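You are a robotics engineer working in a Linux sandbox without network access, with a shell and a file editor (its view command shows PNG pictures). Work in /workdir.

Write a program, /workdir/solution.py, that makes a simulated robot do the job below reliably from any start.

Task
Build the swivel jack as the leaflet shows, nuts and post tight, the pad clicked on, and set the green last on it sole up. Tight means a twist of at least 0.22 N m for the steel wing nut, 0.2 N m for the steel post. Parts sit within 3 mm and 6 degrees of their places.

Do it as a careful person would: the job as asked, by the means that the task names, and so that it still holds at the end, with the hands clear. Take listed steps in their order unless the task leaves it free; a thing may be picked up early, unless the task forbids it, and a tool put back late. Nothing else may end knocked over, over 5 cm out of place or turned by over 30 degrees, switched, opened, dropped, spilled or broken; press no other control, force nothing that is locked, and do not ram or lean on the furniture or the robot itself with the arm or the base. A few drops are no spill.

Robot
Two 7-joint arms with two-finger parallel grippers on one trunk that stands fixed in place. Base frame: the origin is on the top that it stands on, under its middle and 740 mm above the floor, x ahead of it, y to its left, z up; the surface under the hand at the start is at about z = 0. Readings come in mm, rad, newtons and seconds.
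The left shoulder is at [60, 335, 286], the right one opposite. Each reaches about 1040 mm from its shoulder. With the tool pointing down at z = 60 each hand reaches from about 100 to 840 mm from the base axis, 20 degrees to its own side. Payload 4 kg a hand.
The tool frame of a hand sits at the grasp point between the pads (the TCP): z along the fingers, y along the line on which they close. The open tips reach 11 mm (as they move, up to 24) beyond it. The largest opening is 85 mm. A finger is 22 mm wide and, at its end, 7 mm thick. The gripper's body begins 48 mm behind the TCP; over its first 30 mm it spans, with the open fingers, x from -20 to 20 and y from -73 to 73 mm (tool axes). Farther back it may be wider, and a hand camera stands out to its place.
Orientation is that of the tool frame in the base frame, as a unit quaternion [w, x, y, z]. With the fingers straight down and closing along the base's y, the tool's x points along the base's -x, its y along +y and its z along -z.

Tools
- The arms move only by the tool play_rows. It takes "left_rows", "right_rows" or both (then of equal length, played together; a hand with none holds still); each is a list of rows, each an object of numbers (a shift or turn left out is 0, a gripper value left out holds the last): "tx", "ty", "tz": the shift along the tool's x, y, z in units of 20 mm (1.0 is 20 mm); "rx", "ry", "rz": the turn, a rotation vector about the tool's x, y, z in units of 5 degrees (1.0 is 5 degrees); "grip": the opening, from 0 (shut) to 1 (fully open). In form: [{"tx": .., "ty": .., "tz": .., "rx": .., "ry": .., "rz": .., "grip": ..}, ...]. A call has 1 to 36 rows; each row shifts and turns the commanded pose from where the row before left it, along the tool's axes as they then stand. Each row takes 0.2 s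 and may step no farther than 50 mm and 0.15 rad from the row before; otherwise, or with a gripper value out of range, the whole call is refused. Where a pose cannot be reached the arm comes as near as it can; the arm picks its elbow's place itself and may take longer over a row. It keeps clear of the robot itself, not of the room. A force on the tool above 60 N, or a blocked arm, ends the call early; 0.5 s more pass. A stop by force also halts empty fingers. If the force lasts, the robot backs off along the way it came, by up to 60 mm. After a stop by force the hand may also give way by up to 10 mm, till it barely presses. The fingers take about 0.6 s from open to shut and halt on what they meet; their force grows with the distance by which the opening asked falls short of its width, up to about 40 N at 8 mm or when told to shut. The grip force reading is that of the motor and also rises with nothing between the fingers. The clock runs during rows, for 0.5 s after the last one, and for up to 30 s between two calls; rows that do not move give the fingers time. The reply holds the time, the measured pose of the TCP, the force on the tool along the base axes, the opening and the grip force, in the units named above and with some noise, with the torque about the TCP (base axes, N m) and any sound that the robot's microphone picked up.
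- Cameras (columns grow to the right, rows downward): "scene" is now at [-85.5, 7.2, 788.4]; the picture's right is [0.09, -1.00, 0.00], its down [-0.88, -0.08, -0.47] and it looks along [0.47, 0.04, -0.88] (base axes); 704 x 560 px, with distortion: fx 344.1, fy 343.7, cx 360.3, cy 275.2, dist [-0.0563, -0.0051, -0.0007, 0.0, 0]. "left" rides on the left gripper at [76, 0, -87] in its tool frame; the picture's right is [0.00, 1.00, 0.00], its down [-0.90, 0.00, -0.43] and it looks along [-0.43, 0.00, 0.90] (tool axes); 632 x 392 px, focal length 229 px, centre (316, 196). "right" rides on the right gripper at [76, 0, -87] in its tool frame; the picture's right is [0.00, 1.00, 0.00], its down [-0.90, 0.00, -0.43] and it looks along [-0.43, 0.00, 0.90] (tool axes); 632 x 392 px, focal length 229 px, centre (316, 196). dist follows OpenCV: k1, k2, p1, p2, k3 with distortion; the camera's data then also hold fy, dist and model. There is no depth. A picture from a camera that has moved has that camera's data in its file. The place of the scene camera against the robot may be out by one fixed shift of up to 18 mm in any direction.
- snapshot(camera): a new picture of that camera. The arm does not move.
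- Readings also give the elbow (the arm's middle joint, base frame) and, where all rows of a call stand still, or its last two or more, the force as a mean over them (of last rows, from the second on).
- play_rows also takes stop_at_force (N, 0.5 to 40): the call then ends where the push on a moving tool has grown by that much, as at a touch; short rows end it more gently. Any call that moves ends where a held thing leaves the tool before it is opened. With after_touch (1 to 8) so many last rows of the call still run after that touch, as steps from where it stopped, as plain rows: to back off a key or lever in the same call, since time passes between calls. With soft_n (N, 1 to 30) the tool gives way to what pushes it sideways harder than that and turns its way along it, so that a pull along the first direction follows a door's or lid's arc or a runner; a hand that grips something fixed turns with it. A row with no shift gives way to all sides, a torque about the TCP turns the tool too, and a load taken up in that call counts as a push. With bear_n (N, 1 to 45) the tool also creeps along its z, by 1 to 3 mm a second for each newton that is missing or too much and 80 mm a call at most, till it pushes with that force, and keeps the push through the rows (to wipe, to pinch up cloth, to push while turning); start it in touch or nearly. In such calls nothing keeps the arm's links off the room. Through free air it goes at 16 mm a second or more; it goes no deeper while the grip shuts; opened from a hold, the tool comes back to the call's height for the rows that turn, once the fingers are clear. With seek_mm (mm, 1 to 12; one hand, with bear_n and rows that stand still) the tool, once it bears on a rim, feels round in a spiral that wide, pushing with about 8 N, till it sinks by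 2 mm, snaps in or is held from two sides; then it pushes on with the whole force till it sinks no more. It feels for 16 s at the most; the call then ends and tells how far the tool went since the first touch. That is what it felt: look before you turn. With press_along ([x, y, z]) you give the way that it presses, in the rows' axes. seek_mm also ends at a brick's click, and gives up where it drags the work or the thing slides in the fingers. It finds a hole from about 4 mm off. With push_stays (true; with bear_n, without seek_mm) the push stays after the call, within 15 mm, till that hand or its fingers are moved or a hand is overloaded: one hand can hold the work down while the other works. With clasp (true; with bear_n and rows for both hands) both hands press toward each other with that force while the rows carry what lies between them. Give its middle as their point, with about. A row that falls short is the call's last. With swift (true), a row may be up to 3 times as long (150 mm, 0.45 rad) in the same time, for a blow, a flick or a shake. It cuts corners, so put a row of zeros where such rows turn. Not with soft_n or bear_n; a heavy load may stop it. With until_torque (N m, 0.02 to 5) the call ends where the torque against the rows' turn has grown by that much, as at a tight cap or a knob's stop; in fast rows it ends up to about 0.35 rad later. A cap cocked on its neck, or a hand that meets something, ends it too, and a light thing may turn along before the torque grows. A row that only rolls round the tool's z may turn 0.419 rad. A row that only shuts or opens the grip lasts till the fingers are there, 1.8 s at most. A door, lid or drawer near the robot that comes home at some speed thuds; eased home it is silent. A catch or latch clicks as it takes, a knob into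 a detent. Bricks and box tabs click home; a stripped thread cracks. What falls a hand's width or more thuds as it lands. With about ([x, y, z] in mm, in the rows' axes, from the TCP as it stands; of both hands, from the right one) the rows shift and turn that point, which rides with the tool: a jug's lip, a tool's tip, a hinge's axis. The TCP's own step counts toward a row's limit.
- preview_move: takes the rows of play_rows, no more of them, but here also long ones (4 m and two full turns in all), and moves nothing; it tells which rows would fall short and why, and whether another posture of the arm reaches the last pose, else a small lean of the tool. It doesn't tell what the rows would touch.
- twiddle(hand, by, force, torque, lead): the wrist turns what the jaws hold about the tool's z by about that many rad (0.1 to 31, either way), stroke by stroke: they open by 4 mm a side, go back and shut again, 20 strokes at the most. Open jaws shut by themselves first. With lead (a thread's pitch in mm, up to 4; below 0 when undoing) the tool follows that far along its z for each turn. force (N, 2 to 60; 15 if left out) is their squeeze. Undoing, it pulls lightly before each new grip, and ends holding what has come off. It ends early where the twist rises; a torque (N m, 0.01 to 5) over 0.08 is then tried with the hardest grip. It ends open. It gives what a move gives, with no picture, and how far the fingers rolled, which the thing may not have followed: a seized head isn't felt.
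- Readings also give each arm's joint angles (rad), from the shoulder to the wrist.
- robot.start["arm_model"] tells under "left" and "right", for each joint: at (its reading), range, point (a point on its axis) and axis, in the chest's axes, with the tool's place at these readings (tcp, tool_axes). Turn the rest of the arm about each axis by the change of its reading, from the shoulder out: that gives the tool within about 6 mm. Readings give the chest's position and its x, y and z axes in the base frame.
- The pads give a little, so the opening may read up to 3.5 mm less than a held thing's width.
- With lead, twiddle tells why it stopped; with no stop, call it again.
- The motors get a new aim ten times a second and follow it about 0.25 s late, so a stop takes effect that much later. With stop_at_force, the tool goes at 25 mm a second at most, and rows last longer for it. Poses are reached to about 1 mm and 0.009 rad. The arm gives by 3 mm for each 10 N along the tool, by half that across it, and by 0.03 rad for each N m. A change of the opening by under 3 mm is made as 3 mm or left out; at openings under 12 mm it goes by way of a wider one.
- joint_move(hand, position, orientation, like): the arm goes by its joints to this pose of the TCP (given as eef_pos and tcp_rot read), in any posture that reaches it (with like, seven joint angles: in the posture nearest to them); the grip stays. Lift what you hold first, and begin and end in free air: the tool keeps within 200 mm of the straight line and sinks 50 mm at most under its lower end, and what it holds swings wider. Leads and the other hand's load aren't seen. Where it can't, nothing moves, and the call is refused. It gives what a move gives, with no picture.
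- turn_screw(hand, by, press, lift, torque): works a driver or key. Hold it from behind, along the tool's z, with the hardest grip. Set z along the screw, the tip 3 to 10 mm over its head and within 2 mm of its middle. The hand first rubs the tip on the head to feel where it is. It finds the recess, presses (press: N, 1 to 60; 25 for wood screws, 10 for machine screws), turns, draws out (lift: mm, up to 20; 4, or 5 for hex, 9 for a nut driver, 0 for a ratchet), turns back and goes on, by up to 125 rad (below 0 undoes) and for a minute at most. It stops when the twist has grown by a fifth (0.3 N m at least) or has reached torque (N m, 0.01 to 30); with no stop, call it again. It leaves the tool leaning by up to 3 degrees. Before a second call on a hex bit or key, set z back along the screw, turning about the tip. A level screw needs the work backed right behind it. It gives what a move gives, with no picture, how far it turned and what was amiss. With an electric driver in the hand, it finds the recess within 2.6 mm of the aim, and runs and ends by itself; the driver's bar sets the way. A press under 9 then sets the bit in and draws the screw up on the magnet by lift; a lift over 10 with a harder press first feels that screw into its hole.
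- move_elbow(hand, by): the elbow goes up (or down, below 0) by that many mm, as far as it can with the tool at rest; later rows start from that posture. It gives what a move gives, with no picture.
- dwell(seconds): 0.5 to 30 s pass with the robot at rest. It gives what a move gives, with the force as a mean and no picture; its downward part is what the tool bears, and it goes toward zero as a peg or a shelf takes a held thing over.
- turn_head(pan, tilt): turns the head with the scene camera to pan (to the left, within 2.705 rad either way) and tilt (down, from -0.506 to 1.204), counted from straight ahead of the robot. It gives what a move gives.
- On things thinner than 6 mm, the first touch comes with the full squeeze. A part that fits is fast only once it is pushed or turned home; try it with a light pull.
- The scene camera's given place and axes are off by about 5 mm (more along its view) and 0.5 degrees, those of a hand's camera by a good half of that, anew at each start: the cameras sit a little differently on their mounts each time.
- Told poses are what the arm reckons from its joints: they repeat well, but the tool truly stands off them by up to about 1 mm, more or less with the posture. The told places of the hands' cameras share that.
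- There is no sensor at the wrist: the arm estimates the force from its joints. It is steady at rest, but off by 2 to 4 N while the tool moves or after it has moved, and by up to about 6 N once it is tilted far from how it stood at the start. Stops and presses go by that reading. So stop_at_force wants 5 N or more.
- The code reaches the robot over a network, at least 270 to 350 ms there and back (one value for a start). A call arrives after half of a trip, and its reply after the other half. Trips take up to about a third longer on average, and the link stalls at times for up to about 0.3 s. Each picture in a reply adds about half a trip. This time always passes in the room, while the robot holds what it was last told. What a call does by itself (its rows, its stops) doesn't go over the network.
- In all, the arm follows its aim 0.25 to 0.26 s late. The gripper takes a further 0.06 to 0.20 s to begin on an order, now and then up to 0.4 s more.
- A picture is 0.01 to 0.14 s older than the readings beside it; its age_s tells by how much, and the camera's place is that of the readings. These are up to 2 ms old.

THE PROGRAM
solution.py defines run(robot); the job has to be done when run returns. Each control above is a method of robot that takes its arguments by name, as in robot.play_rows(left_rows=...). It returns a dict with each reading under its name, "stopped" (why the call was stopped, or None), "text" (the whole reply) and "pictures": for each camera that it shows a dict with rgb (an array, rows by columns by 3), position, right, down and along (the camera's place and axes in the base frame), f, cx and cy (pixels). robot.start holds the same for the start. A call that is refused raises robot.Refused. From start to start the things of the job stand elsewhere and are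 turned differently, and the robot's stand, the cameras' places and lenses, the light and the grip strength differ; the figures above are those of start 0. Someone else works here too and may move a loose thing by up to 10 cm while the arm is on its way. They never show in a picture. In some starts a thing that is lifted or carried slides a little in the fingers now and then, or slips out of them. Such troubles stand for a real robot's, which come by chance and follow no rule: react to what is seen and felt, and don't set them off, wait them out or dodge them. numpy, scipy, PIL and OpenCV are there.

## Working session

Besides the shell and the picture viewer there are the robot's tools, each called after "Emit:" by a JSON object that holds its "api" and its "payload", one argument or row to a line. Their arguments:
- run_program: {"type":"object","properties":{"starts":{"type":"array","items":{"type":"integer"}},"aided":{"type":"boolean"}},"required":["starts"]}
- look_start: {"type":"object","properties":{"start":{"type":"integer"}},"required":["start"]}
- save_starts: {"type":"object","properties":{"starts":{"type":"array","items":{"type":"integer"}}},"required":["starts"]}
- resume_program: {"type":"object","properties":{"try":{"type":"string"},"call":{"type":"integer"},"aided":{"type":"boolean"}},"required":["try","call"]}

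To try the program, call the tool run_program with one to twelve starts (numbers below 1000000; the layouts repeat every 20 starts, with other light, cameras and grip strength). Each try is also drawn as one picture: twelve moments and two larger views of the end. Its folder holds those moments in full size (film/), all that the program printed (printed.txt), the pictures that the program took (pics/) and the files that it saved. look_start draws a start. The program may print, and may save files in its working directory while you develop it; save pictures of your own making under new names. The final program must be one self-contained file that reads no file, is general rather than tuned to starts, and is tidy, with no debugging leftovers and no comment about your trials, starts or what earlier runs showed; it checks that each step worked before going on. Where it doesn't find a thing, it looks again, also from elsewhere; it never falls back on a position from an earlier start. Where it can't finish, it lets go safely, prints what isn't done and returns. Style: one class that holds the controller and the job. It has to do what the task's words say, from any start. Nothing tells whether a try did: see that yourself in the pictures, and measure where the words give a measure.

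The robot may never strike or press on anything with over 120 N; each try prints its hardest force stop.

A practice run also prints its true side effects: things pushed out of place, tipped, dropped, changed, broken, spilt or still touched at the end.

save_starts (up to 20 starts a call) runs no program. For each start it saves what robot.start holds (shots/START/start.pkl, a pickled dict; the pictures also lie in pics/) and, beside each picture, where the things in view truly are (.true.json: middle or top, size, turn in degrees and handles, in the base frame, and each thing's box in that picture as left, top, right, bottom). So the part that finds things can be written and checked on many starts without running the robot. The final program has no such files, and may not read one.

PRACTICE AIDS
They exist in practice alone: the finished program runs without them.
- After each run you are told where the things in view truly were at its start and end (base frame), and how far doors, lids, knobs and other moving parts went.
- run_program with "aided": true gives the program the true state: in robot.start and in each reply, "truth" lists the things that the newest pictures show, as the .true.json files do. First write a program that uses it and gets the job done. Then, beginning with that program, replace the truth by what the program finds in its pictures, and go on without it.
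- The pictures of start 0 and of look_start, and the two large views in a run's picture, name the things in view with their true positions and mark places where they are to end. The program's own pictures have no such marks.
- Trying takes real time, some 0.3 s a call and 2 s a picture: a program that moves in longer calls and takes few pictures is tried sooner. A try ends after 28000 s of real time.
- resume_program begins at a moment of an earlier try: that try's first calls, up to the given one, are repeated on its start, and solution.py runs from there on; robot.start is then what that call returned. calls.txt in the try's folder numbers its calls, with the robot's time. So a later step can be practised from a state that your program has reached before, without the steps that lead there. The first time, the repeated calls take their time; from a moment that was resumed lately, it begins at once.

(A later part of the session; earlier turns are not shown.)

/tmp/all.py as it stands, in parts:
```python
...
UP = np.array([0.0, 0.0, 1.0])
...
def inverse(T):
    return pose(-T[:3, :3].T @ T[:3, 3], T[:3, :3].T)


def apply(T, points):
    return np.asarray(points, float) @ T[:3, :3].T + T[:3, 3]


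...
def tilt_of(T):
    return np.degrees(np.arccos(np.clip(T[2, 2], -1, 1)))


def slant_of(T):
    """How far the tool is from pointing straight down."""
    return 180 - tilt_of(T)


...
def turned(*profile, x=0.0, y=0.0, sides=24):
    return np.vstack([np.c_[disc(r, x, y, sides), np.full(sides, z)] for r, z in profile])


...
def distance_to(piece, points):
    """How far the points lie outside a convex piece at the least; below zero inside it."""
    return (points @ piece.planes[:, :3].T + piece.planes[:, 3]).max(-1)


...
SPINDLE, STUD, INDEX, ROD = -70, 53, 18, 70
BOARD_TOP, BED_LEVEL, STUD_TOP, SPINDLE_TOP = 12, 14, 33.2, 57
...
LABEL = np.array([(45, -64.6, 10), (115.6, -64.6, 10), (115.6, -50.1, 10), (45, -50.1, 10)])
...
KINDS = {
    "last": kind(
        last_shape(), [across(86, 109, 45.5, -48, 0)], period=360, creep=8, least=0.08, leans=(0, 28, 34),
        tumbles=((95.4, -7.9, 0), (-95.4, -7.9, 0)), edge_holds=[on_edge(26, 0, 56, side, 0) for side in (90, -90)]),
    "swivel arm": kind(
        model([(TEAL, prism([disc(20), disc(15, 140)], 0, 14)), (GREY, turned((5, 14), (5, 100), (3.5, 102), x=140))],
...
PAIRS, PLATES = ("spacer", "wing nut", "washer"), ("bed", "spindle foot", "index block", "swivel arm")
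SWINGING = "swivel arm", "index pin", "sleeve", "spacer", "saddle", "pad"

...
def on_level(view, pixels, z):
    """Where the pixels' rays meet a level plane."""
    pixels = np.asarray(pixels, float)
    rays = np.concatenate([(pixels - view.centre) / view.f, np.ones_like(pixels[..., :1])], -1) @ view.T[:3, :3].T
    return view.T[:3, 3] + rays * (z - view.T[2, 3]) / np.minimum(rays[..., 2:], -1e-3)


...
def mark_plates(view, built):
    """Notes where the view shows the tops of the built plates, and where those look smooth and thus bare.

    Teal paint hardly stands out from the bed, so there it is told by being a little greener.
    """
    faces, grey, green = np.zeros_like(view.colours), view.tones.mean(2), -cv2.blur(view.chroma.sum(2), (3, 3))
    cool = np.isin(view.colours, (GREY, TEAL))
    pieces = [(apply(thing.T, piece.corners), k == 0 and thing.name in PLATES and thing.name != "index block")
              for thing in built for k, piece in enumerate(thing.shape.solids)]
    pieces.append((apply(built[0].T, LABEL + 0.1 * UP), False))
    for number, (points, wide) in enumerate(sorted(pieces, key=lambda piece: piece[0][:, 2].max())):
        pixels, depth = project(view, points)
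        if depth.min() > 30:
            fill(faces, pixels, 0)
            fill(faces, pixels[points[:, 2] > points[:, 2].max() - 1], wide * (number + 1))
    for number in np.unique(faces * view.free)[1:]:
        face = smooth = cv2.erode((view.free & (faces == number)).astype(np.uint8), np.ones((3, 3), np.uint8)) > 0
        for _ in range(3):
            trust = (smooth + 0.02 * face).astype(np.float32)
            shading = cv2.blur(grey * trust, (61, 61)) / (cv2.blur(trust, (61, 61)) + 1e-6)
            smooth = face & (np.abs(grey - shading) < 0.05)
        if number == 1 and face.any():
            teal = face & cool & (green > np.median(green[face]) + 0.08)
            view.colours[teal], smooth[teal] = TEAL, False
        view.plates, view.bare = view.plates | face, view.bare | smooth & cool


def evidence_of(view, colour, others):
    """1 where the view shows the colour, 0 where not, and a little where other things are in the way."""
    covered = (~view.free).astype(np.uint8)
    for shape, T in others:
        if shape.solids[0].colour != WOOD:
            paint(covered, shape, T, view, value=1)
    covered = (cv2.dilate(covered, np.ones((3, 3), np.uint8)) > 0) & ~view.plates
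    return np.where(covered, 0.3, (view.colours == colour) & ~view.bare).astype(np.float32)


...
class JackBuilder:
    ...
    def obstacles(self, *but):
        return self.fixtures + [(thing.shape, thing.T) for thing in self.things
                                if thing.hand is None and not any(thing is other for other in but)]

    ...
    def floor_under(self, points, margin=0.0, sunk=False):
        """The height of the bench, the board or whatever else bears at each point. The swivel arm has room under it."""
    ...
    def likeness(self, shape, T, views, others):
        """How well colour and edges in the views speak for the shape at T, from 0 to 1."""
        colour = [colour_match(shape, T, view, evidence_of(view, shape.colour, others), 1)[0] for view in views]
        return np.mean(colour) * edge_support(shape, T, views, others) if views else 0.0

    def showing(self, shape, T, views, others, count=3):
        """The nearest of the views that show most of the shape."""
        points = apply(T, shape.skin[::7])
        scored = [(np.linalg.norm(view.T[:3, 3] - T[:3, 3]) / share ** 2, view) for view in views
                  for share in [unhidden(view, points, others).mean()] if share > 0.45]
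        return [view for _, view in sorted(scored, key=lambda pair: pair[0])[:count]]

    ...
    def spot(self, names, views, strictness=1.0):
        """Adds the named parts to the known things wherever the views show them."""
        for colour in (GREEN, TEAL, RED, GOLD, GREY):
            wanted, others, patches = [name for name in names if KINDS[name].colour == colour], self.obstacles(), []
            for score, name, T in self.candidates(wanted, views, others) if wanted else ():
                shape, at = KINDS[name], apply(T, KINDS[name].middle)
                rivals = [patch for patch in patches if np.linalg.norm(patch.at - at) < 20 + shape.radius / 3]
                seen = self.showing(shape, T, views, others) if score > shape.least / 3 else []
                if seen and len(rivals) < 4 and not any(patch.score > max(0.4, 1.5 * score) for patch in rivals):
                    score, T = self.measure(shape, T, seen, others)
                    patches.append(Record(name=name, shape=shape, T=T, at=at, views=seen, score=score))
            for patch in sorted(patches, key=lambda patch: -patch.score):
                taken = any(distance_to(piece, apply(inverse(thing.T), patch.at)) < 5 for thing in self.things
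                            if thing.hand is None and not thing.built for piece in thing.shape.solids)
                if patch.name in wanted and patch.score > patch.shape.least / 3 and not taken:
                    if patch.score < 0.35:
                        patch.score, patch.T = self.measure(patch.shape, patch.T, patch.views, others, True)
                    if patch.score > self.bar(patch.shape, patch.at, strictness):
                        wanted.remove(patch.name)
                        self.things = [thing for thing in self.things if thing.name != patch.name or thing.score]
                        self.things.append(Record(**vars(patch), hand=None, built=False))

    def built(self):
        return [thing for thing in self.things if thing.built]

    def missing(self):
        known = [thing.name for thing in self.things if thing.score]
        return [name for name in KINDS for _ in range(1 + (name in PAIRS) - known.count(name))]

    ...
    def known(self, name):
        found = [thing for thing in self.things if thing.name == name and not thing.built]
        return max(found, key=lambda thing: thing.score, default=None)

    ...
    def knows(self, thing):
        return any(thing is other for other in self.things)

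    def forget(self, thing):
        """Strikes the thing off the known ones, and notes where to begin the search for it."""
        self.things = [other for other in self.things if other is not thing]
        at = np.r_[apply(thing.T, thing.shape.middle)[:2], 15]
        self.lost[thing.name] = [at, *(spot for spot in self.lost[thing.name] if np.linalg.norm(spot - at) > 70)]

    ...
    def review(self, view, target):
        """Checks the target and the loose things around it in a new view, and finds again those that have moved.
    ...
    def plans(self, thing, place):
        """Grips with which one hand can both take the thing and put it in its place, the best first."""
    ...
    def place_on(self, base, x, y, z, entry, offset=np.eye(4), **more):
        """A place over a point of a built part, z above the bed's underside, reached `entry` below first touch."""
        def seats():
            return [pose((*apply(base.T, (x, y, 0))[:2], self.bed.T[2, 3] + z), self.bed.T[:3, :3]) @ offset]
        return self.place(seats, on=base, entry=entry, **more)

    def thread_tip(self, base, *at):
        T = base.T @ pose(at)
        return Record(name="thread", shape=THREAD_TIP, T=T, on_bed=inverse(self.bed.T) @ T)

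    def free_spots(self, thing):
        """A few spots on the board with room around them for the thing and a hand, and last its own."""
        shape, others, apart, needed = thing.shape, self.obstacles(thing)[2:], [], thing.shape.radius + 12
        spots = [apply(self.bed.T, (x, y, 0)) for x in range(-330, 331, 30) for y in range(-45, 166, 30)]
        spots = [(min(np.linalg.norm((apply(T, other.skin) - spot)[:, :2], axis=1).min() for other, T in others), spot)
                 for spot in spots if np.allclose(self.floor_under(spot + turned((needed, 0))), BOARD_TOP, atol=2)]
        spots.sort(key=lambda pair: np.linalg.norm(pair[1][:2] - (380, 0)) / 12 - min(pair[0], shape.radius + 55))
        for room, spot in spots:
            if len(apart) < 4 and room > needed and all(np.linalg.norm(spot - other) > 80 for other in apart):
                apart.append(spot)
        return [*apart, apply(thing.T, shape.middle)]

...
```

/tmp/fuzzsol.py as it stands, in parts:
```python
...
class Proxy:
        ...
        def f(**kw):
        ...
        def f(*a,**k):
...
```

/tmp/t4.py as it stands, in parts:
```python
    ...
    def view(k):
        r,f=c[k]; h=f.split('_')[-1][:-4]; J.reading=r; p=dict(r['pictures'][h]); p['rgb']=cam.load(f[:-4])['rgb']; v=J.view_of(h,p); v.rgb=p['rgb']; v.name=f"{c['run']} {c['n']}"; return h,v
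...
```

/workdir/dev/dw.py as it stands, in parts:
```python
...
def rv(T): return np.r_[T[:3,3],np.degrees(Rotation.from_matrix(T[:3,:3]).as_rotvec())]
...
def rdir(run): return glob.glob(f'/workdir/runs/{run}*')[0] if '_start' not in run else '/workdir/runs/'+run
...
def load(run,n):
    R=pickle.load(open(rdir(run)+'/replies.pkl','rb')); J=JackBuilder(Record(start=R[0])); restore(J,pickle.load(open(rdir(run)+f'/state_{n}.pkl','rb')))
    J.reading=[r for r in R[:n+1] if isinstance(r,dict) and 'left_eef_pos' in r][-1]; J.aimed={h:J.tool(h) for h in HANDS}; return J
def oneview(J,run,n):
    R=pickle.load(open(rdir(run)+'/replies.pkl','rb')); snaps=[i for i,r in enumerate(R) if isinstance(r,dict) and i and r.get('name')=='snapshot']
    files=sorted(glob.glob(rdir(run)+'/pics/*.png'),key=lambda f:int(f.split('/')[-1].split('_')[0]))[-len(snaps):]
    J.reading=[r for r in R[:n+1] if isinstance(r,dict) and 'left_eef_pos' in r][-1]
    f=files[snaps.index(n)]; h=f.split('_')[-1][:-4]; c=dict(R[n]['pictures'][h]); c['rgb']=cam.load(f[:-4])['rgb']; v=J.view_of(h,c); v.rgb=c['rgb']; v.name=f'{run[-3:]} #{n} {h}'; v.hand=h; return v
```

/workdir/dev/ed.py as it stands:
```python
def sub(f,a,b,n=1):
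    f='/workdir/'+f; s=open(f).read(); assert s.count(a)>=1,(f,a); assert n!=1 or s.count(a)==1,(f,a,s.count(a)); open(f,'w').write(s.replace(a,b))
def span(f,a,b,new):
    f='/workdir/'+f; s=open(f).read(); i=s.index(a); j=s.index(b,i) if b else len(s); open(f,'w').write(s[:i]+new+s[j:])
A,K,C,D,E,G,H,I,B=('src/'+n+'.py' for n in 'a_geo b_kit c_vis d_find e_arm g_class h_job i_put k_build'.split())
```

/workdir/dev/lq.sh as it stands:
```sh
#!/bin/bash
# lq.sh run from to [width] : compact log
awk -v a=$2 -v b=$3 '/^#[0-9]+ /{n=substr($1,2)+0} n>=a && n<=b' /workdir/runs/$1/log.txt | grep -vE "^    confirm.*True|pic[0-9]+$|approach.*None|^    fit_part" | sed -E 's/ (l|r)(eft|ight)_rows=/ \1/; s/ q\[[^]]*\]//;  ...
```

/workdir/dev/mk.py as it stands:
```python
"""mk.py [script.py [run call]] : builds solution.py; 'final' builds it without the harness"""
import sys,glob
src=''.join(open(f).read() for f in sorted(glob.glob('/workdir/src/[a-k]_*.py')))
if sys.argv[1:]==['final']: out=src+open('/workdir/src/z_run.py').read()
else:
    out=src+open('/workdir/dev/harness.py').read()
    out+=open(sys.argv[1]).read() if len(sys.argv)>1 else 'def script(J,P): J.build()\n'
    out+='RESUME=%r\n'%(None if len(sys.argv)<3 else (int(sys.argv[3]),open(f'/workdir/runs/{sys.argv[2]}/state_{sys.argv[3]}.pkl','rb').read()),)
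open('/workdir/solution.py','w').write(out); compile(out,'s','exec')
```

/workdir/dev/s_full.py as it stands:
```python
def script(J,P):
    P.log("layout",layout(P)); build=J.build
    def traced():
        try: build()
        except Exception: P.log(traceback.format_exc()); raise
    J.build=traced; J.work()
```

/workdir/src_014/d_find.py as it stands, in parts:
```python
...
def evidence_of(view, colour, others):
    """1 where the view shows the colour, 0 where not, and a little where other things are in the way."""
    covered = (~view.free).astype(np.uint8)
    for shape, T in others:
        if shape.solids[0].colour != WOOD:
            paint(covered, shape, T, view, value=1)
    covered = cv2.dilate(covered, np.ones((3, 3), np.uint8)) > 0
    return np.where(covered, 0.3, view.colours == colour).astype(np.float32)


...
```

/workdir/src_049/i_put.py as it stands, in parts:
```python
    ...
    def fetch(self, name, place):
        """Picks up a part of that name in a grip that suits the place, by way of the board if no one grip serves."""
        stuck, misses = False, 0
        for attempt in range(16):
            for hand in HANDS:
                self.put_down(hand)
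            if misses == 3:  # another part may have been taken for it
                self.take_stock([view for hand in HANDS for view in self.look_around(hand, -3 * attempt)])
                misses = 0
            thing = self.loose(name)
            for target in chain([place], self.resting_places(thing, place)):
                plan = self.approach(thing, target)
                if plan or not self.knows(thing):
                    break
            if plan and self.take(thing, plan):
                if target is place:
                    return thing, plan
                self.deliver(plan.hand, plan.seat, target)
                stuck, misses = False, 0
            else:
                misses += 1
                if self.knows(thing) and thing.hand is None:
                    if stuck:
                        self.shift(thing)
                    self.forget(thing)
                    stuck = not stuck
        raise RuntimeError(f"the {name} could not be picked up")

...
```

View /workdir/view/a.png

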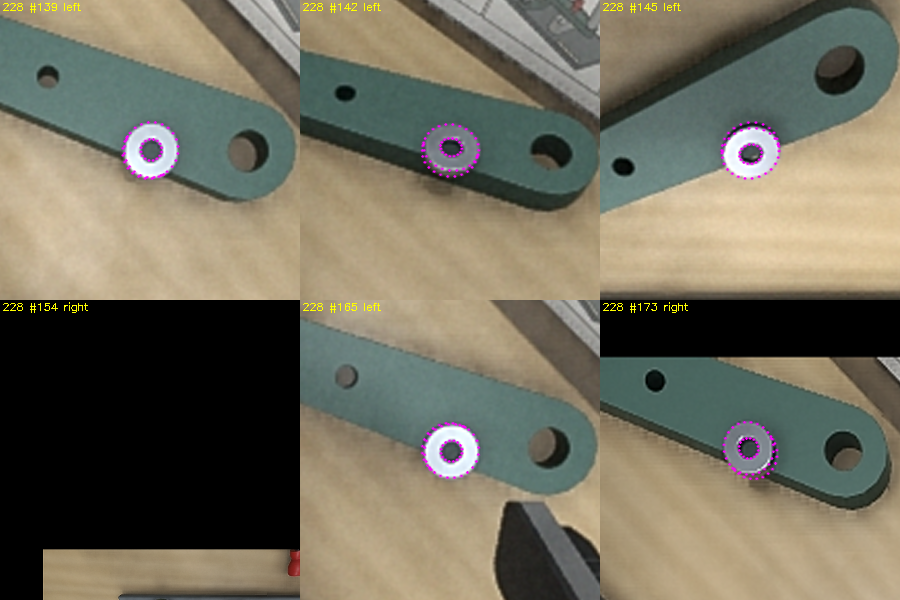

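```bash
cd /workdir && grep -n "floor_under\|mark_plates" src/*.py dev/harness.py dev/fake.py dev/fuzz.py
```

```text
src/d_find.py:74:def mark_plates(view, built):
src/g_class.py:222:    def floor_under(self, points, margin=0.0, sunk=False):
src/g_class.py:239:        return shifted(T, (self.floor_under(points, -2.5, in_holder) - points[:, 2]).max() * UP)
src/g_class.py:287:        best, raised = [], self.floor_under(on_level(view, [pixel], 70))[0]
src/h_job.py:42:            mark_plates(view, self.things)
src/h_job.py:68:                mark_plates(view, self.built())
src/h_job.py:128:        mark_plates(view, self.built())
src/h_job.py:192:                    floor = self.floor_under(points, 1) + 1 - 0.7 * thin if floor is None else floor
src/i_put.py:551:                lift = (self.floor_under(tips, 1) + 0.5 - tips[:, 2]).max()
src/i_put.py:645:                 for spot in spots if np.allclose(self.floor_under(spot + turned((needed, 0))), BOARD_TOP, atol=2)]
src/i_put.py:670:            even = [T for T in poses if np.ptp([self.floor_under(apply(T, shape.skin), rim) for rim in (-5, 10)]) < 1]
```

```bash
cd /workdir && cat > /tmp/e3.py <<'E'
exec(open('/workdir/dev/ed.py').read())
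sub(D,'''def mark_plates(view, built):
    """Notes where the view shows the tops of the built plates, and where those look smooth and thus bare.
''','''def mark_plates(view, things):
    """Notes where the view shows the tops of the plates among the things, and where those look smooth and thus bare.
''')
sub(D,"for thing in built for k, piece","for thing in things for k, piece")
sub(D,"apply(built[0].T, LABEL","apply(things[0].T, LABEL")
sub(D,'''    covered = (cv2.dilate(covered, np.ones((3, 3), np.uint8)) > 0) & ~view.plates
    return np.where(covered, 0.3, (view.colours == colour) & ~view.bare).astype(np.float32)
''','''    covered = cv2.dilate(covered, np.ones((3, 3), np.uint8)) > 0
    return np.where(covered & ~view.plates, 0.3, (view.colours == colour) & ~(covered & view.bare)).astype(np.float32)
''')
sub(G,'''    def floor_under(self, points, margin=0.0, sunk=False):
        """The height of the bench, the board or whatever else bears at each point. The swivel arm has room under it."""
        level = np.zeros(len(points))
        plates = [(thing.shape, thing.T) for thing in self.built() if thing.name in PLATES]
        for shape, T in plates + self.fixtures[1:3 if sunk else 4]:
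            piece = shape.solids[0]
            local = apply(inverse(T), points) * (1, 1, 0) + piece.corners.mean(0) * UP
            under = (points[:, 2] < T[2, 3]) & (shape is KINDS["swivel arm"])
''','''    def floor_under(self, shape, points, margin=0.0, sunk=False):
        """The height of whatever would bear the shape at each point. The fitted swivel arm has room under it."""
        level = np.zeros(len(points))
        plates = [(base.shape, base.T) for base in self.steady() if base.name in PLATES and base.shape is not shape]
        for plate, T in plates + self.fixtures[1:3 if sunk else 4]:
            piece = plate.solids[0]
            local = apply(inverse(T), points) * (1, 1, 0) + piece.corners.mean(0) * UP
            under = (points[:, 2] < T[2, 3]) & (T[2, 3] > BED_LEVEL + 25)
''')
sub(G,"self.floor_under(points, -2.5","self.floor_under(shape, points, -2.5")
sub(G,"self.floor_under(on_level(view","self.floor_under(shape, on_level(view")
sub(G,'''    def missing(self):''','''    def steady(self):
        """The things that a part may fall onto and stay on: what is built, and the swivel arm while it lies level."""
        return [thing for thing in self.things
                if thing.built or thing.name == "swivel arm" and thing.hand is None and tilt_of(thing.T) < 2]

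    def missing(self):''')
sub(G,'''                taken = any(distance_to(piece, apply(inverse(thing.T), patch.at)) < 5 for thing in self.things
                            if thing.hand is None and not thing.built for piece in thing.shape.solids)
''','''                taken = any(distance_to(piece, apply(inverse(thing.T), patch.at)) < (1 if piece is ARM_PLATE else 5)
                            for thing in self.things if thing.hand is None and not thing.built
                            for piece in thing.shape.solids)
''')
sub(K,'''SWINGING = ''','''ARM_PLATE = KINDS["swivel arm"].solids[0]
SWINGING = ''')
sub(H,'''                mark_plates(view, self.built())''','''                mark_plates(view, self.steady())''')
sub(H,'''        mark_plates(view, self.built())''','''        mark_plates(view, self.steady())''')
sub(H,"self.floor_under(points, 1)","self.floor_under(shape, points, 1)")
sub(I,"self.floor_under(tips, 1)","self.floor_under(thing.shape, tips, 1)")
sub(I,'''        spots = [(min(np.linalg.norm((apply(T, other.skin) - spot)[:, :2], axis=1).min() for other, T in others), spot)
                 for spot in spots if np.allclose(self.floor_under(spot + turned((needed, 0))), BOARD_TOP, atol=2)]
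''','''        spots = [(min(np.linalg.norm((apply(T, other.skin) - at)[:, :2], axis=1).min() for other, T in others), at)
                 for at in spots if np.allclose(self.floor_under(shape, at + turned((needed, 0))), BOARD_TOP, atol=2)]
''')
sub(I,'''            even = [T for T in poses if np.ptp([self.floor_under(apply(T, shape.skin), rim) for rim in (-5, 10)]) < 1]
''','''            even = [T for T in poses
                    if np.ptp([self.floor_under(shape, apply(T, shape.skin), rim) for rim in (-5, 10)]) < 1]
''')
E
python3 /tmp/e3.py; awk 'length>120' src/*.py
cat > /tmp/v.py <<'E'
exec(open('/workdir/dev/dw.py').read())
run='049_start228'; J=load(run,112)
J.forget(J.known('washer'))
V=[]
for n in (139,142,145,165,173):
    v=oneview(J,run,n); mark_plates(v,J.steady()); V.append(v)
    for vs in ([v],V[-3:]):
        J.spot(J.missing(),vs); w=J.known('washer')
        print(n,len(vs),w and (rv(w.T),w.score))
        if w: J.forget(w); last=w
J.things.append(last)
v=oneview(J,run,165); J.review(v,last); print(J.knows(last),rv(last.T),J.known('swivel arm').score,rv(J.known('swivel arm').T))
stud=J.thread_tip(J.bed,SPINDLE,STUD,STUD_TOP)
pl=J.place_on(stud, 0, 0, 20, 13, drop=6.5, fine=True, fix=J.start_in)
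for p in islice(J.plans(last,pl),3): print(p.cost,p.hand,rv(p.at),slant_of(p.at),p.opening)
E
python3 /tmp/v.py
```

```text
139 1 (array([419.9, 145.7,  26.1,  -0. ,   0. ,   0.5]), np.float64(0.677501024494673))
139 1 (array([419.9, 145.7,  26.1,  -0. ,   0. ,   0.5]), np.float64(0.677501024494673))
142 1 (array([420. , 145.6,  26.1,   0. ,  -0. ,   0.5]), np.float64(0.54124505740059))
142 2 (array([419.9, 145.7,  26.1,   0. ,  -0. ,  -2.9]), np.float64(0.6183888510497015))
145 1 (array([420.3, 145.7,  26.1,   0. ,  -0. ,  -3.2]), np.float64(0.5526042412685012))
145 3 (array([420.2, 145.7,  26.1,   0. ,   0. ,  -5.4]), np.float64(0.6030923429512016))
165 1 (array([419.7, 145.6,  26.1,   0. ,   0. ,  -0.5]), np.float64(0.6497282997681041))
165 3 (array([420.1, 145.7,  26.1,   0. ,   0. ,  -4.1]), np.float64(0.6001908564970686))
173 1 (array([419.9, 146.2,  26.1,  -0. ,   0. ,  -0.5]), np.float64(0.5601236760619248))
173 3 (array([420.1, 145.9,  26.1,  -0. ,   0. ,  -0.8]), np.float64(0.5830309969141813))
True [420.  145.7  26.1   0.    0.   -3.6] 0.3922059402295046 [449.4 117.6  12.1   0.   -0.  115.5]
3.4418224265116253 left [ 420.   145.7   50.5 -166.3  -68.9    0. ] 0.0007834651434279749 40
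3.5158015791990693 left [ 420.   145.7   50.5 -173.9  -46.6    0. ] 0.0007834651434279749 40
3.516829943132516 left [ 420.   145.7   50.5 -155.9  -90.     0. ] 0.0007834651434279749 40
```

```bash
cd /workdir && cat > /tmp/v2.py <<'E'
exec(open('/workdir/dev/dw.py').read())
for run in sys.argv[1:]:
    d=rdir(run); n0=min(int(f.split('_')[-1][:-4]) for f in glob.glob(d+'/state_*.pkl')); J=load(run,n0)
    R=pickle.load(open(d+'/replies.pkl','rb')); snaps=[i for i,r in enumerate(R) if isinstance(r,dict) and i and r.get('name')=='snapshot' and i<=n0]; del R
    arm=J.known('swivel arm')
    V=[oneview(J,run,n) for n in snaps]; V=J.showing(arm.shape,arm.T,V,J.obstacles(arm),3)
    s0=[J.likeness(arm.shape,arm.T,[v],J.obstacles(arm)) for v in V]
    for v in V: mark_plates(v,J.steady())
    s1=[J.likeness(arm.shape,arm.T,[v],J.obstacles(arm)) for v in V]
    keep=list(J.things); out=[]
    for vs in [[v] for v in V]+[V]:
        J.things=list(keep); J.spot(["washer","wing nut","index block","bearing ring","spindle foot"],vs,0.5)
        out+=[(t.name,rv(t.T)[:3].round(),round(t.score,2)) for t in J.things[len(keep):] if distance_to(ARM_PLATE,apply(inverse(arm.T),t.T[:3,3]))<15]
    print(run,len(J.steady()),np.round(s0,2),np.round(s1,2),out,flush=True)
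E
(timeout 200 python3 /tmp/v2.py 049_start220 049_start221 049_start223 049_start224 049_start226 > /tmp/o1 &  timeout 200 python3 /tmp/v2.py 049_start228 049_start230 049_start232 049_start236 049_start239 > /tmp/o2; wait); cat /tmp/o1 /tmp/o2
```

```text
049_start220 2 [0.5 0.5 0.3] [0.5 0.5 0.3] []
049_start221 2 [0.4 0.5 0.4] [0.4 0.5 0.4] []
049_start223 2 [0.5 0.4 0.5] [0.5 0.4 0.5] []
049_start224 2 [0.4 0.4 0.5] [0.4 0.4 0.5] []
049_start226 2 [0.4 0.5 0.4] [0.4 0.5 0.4] []
049_start228 2 [0.5 0.4 0.3] [0.5 0.4 0.3] []
049_start230 2 [0.4 0.5 0.3] [0.4 0.5 0.3] []
049_start232 2 [0.5 0.5 0.5] [0.5 0.5 0.5] []
049_start236 2 [0.4 0.4 0.3] [0.4 0.4 0.3] []
049_start239 2 [0.5 0.5 0.5] [0.5 0.5 0.5] []
```

```bash
cd /workdir && dev/lq.sh 049_start230 118 215 150 | grep -v "^#" | cut -c1-150| head -24; echo; dev/lq.sh 049_start239 148 250 150 | grep -v "^#" | head -24; echo; grep -B3 -A8 "^    twist.*-> 0.\(03\|17\|2[0-9]\)" runs/049_*/log.txt | grep -E "twist|TORQUE|torque" | sed -E 's/ q\[[^]]*\]//; s/runs.//; s/.log.txt//' | cut -c1-170
```

```text
 lower h=6.2 of 13 off(tool) [-0.2 0.3]
 start_in left . [302.4 283.1 52.4 180. -0.2 -0. ] -> True 
 refit_bed [-0.1 0.1 -0. ] yaw0.01 sup0.56 True
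 refit washer [0.2 -0.1 -0. ] sup0.68
 seated <washer [303. 282.6 33.7 -0.2] s0.48> left [302.9 282.6 33.7 -0.2] -> True 
===== fit_part washer done at call 122 t 229.4
 shun left [141.1 -80.3 24.8 166.3 68.9 -0. ] -> None 
 held wing nut w15.9 in_hand [5.6 3.1 16.9] seems [1.1 -0.3 -2.8] turn -2.3
 put_down left -> None 
 shift <wing nut [229.1 -78.3 20.2 86.9 27.5 27.5] s0.45> -> None 
 untwist right 2.30 -> True 
 spot -> None <wing nut [159.1 -31.3 8.2 59.6 -82.5 -82.6] s0.50> <wing nut [238. -77.8 20.2 86.3 25.6 -3.9] s0.33>
 spot -> None <last [440.8 602.4 11.9 24.3] s0.34> <swivel arm [439.2 355.8 12.1 -90.6] s0.44> <saddle [397.1 -192.6 12. 5.4] s0.31> <index pin [342. 
 take_stock [. . . .] -> None 
 shun left [154.5 -26.3 24.4 -180. ] -> None 
 held wing nut w34.5 in_hand [-5.1 2.2 16.2] seems [-2.6 0.7 0.9] turn -5.3
 put_down left -> None 
 shift <wing nut [334.1 30.4 20.2 59.8 -82.4 -82.4] s0.48> -> None 
 press_wings left <wing nut [236.8 -83.1 24. 118.4 13.9 8.2] s0.33> -> True 
 spot -> None <wing nut [325.8 23.2 20.2 60.1 -82. -82. ] s0.23>

 refit_bed [0.3 -0.1 0. ] yaw0.05 sup0.57 True
 refit washer [-0.3 0.4 0. ] sup0.64
 seated <washer [304.1 232.9 33.7 0. ] s0.58> left [304.2 232.6 33.7 -0. ] -> True 
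===== fit_part washer done at call 148 t 276.6
 press_wings left <wing nut [160.5 46.8 8.3 78.1 -53.2 -53.2] s0.50> -> False 
 shun left [134. -6.7 26.6 -179. 0. 18.8] -> None 
 held wing nut w20.5 in_hand [0.1 0.2 18.7] seems [0.2 -0.3 -1. ] turn 0.0
 put_down left -> None 
 shift <wing nut [266.4 -147.5 20.2 3.6 -125.6 -125.6] s0.44> -> None 
 spot -> None <wing nut [160.4 47.5 8.3 78.4 -52.7 -52.7] s0.49> <wing nut [269. -146.9 20.2 -17.8 -116.6 -116.1] s0.36>
 press_wings right <wing nut [160.7 47.1 8.3 78.1 -53.2 -53.3] s0.49> -> False 
 untwist left 2.30 -> True 
 spot -> None <last [377.9 428. 11.9 90.9] s0.42> <swivel arm [398.1 232.6 11.9 -0. -0.1 -89.9] s0.53> <saddle [434.8 -222.3 11.9 3.7] s0.39> <index p
 take_stock [. . . .] -> None 
 press_wings right <wing nut [160.7 47.1 8.3 78.1 -53.2 -53.2] s0.51> -> False 
 shun right [156.2 41.5 24.4 -180. ] -> None 
 held wing nut w35.3 in_hand [-5.3 -1.7 15.8] seems [-0.8 -0.3 -1.4] turn -1.9
 untwist right 1.40 -> True 
 put_down right -> None 
 shift <wing nut [243. -14.2 20.2 78.2 -53. -53. ] s0.51> -> None 
 spot -> None <wing nut [227.9 -14.2 24.1 114.1 -45.7 -25.9] s0.37>
 press_wings left <wing nut [266.3 -142.3 23.9 1.8 -154.5 -91. ] s0.36> -> True 

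049_start220-#540 t1149 c0  right_rows=36 until_torque=0.4 p[253.5, 135.3, 106.3] F[-0.5, -0.9, 2.9] M[0.25, -0.17, 0.22] w25.5 g46.9 stopped in row 3 (right hand): the t
049_start220:    twist right -> 0.27 
049_start220-#544 t1154 c0  right_rows=34 until_torque=0.4 p[253.5, 135.3, 106.2] F[-0.8, -1.6, 2.1] M[0.08, 0.16, -0.13] w25.5 g46.8 stopped in row 2 (right hand): the t
049_start220-    twist right -> 0.38 
049_start230-#424 t937 c0  right_rows=36 until_torque=0.4 p[303.3, 283.9, 74.8] F[1.2, 1.1, 3.4] M[-0.16, 0.25, -0.14] w38.0 g45.6 stopped in row 3 (right hand): the torq
049_start230:    twist right -> 0.24 
049_start230-#428 t943 c0  right_rows=34 until_torque=0.4 p[303.3, 283.9, 74.6] F[-0.4, 2.3, 0.3] M[-0.2, 0.11, -0.27] w38.0 g45.7 stopped in row 3 (right hand): the torq
049_start230-    twist right -> 0.49 
049_start232-#261 t542 c0  left_rows=36 until_torque=0.4 p[248.3, 182.9, 73.1] F[-0.1, -1.0, -0.2] M[0.22, 0.01, 0.02] w38.0 g37.7 stopped in row 18 (left hand): the torq
049_start232:    twist left -> 0.03 
049_start232-#265 t551 c0  left_rows=19 until_torque=0.4 p[247.9, 182.7, 72.9] F[-0.9, -0.9, -1.6] M[0.32, -0.04, -0.06] w38.0 g37.4 
049_start232-#269 t565 c0  left_rows=36 until_torque=0.4 p[247.9, 183.0, 73.6] F[-0.3, 0.2, -1.0] M[0.08, -0.01, 0.14] w38.0 g37.2 
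049_start232-#273 t580 c0  left_rows=36 until_torque=0.4 p[247.9, 183.0, 73.1] F[1.7, -0.5, -5.9] M[0.06, 0.21, -0.03] w38.0 g38.4 
049_start236-#404 t861 c0  right_rows=36 until_torque=0.4 p[354.5, 82.5, 74.4] F[-0.3, 3.4, -0.3] M[-0.12, -0.16, -0.04] w38.0 g37.7 stopped in row 3 (right hand): the to
049_start236:    twist right -> 0.17 
049_start236-#408 t867 c0  right_rows=34 until_torque=0.4 p[354.2, 82.7, 74.4] F[-0.8, 1.9, -0.3] M[-0.14, 0.05, -0.44] w38.0 g38.5 stopped in row 3 (right hand): the tor
049_start236-    twist right -> 0.60 
```

```bash
cd /workdir && cat > /tmp/e4.py <<'E'
exec(open('/workdir/dev/ed.py').read())
sub(I,"for attempt in range(16):","for attempt in range(22):")
E
python3 /tmp/e4.py; python3 dev/mk.py dev/s_full.py; timeout 400 python3 dev/fake.py /workdir/states/state_1.pkl 1 2>&1 | tail -3; cp -r src src_050; python3 dev/mk.py dev/s_full.py
```

```text
adding brass pin
The jack is built and the last sits on it.
The pad was pressed down, but not heard to click.
```

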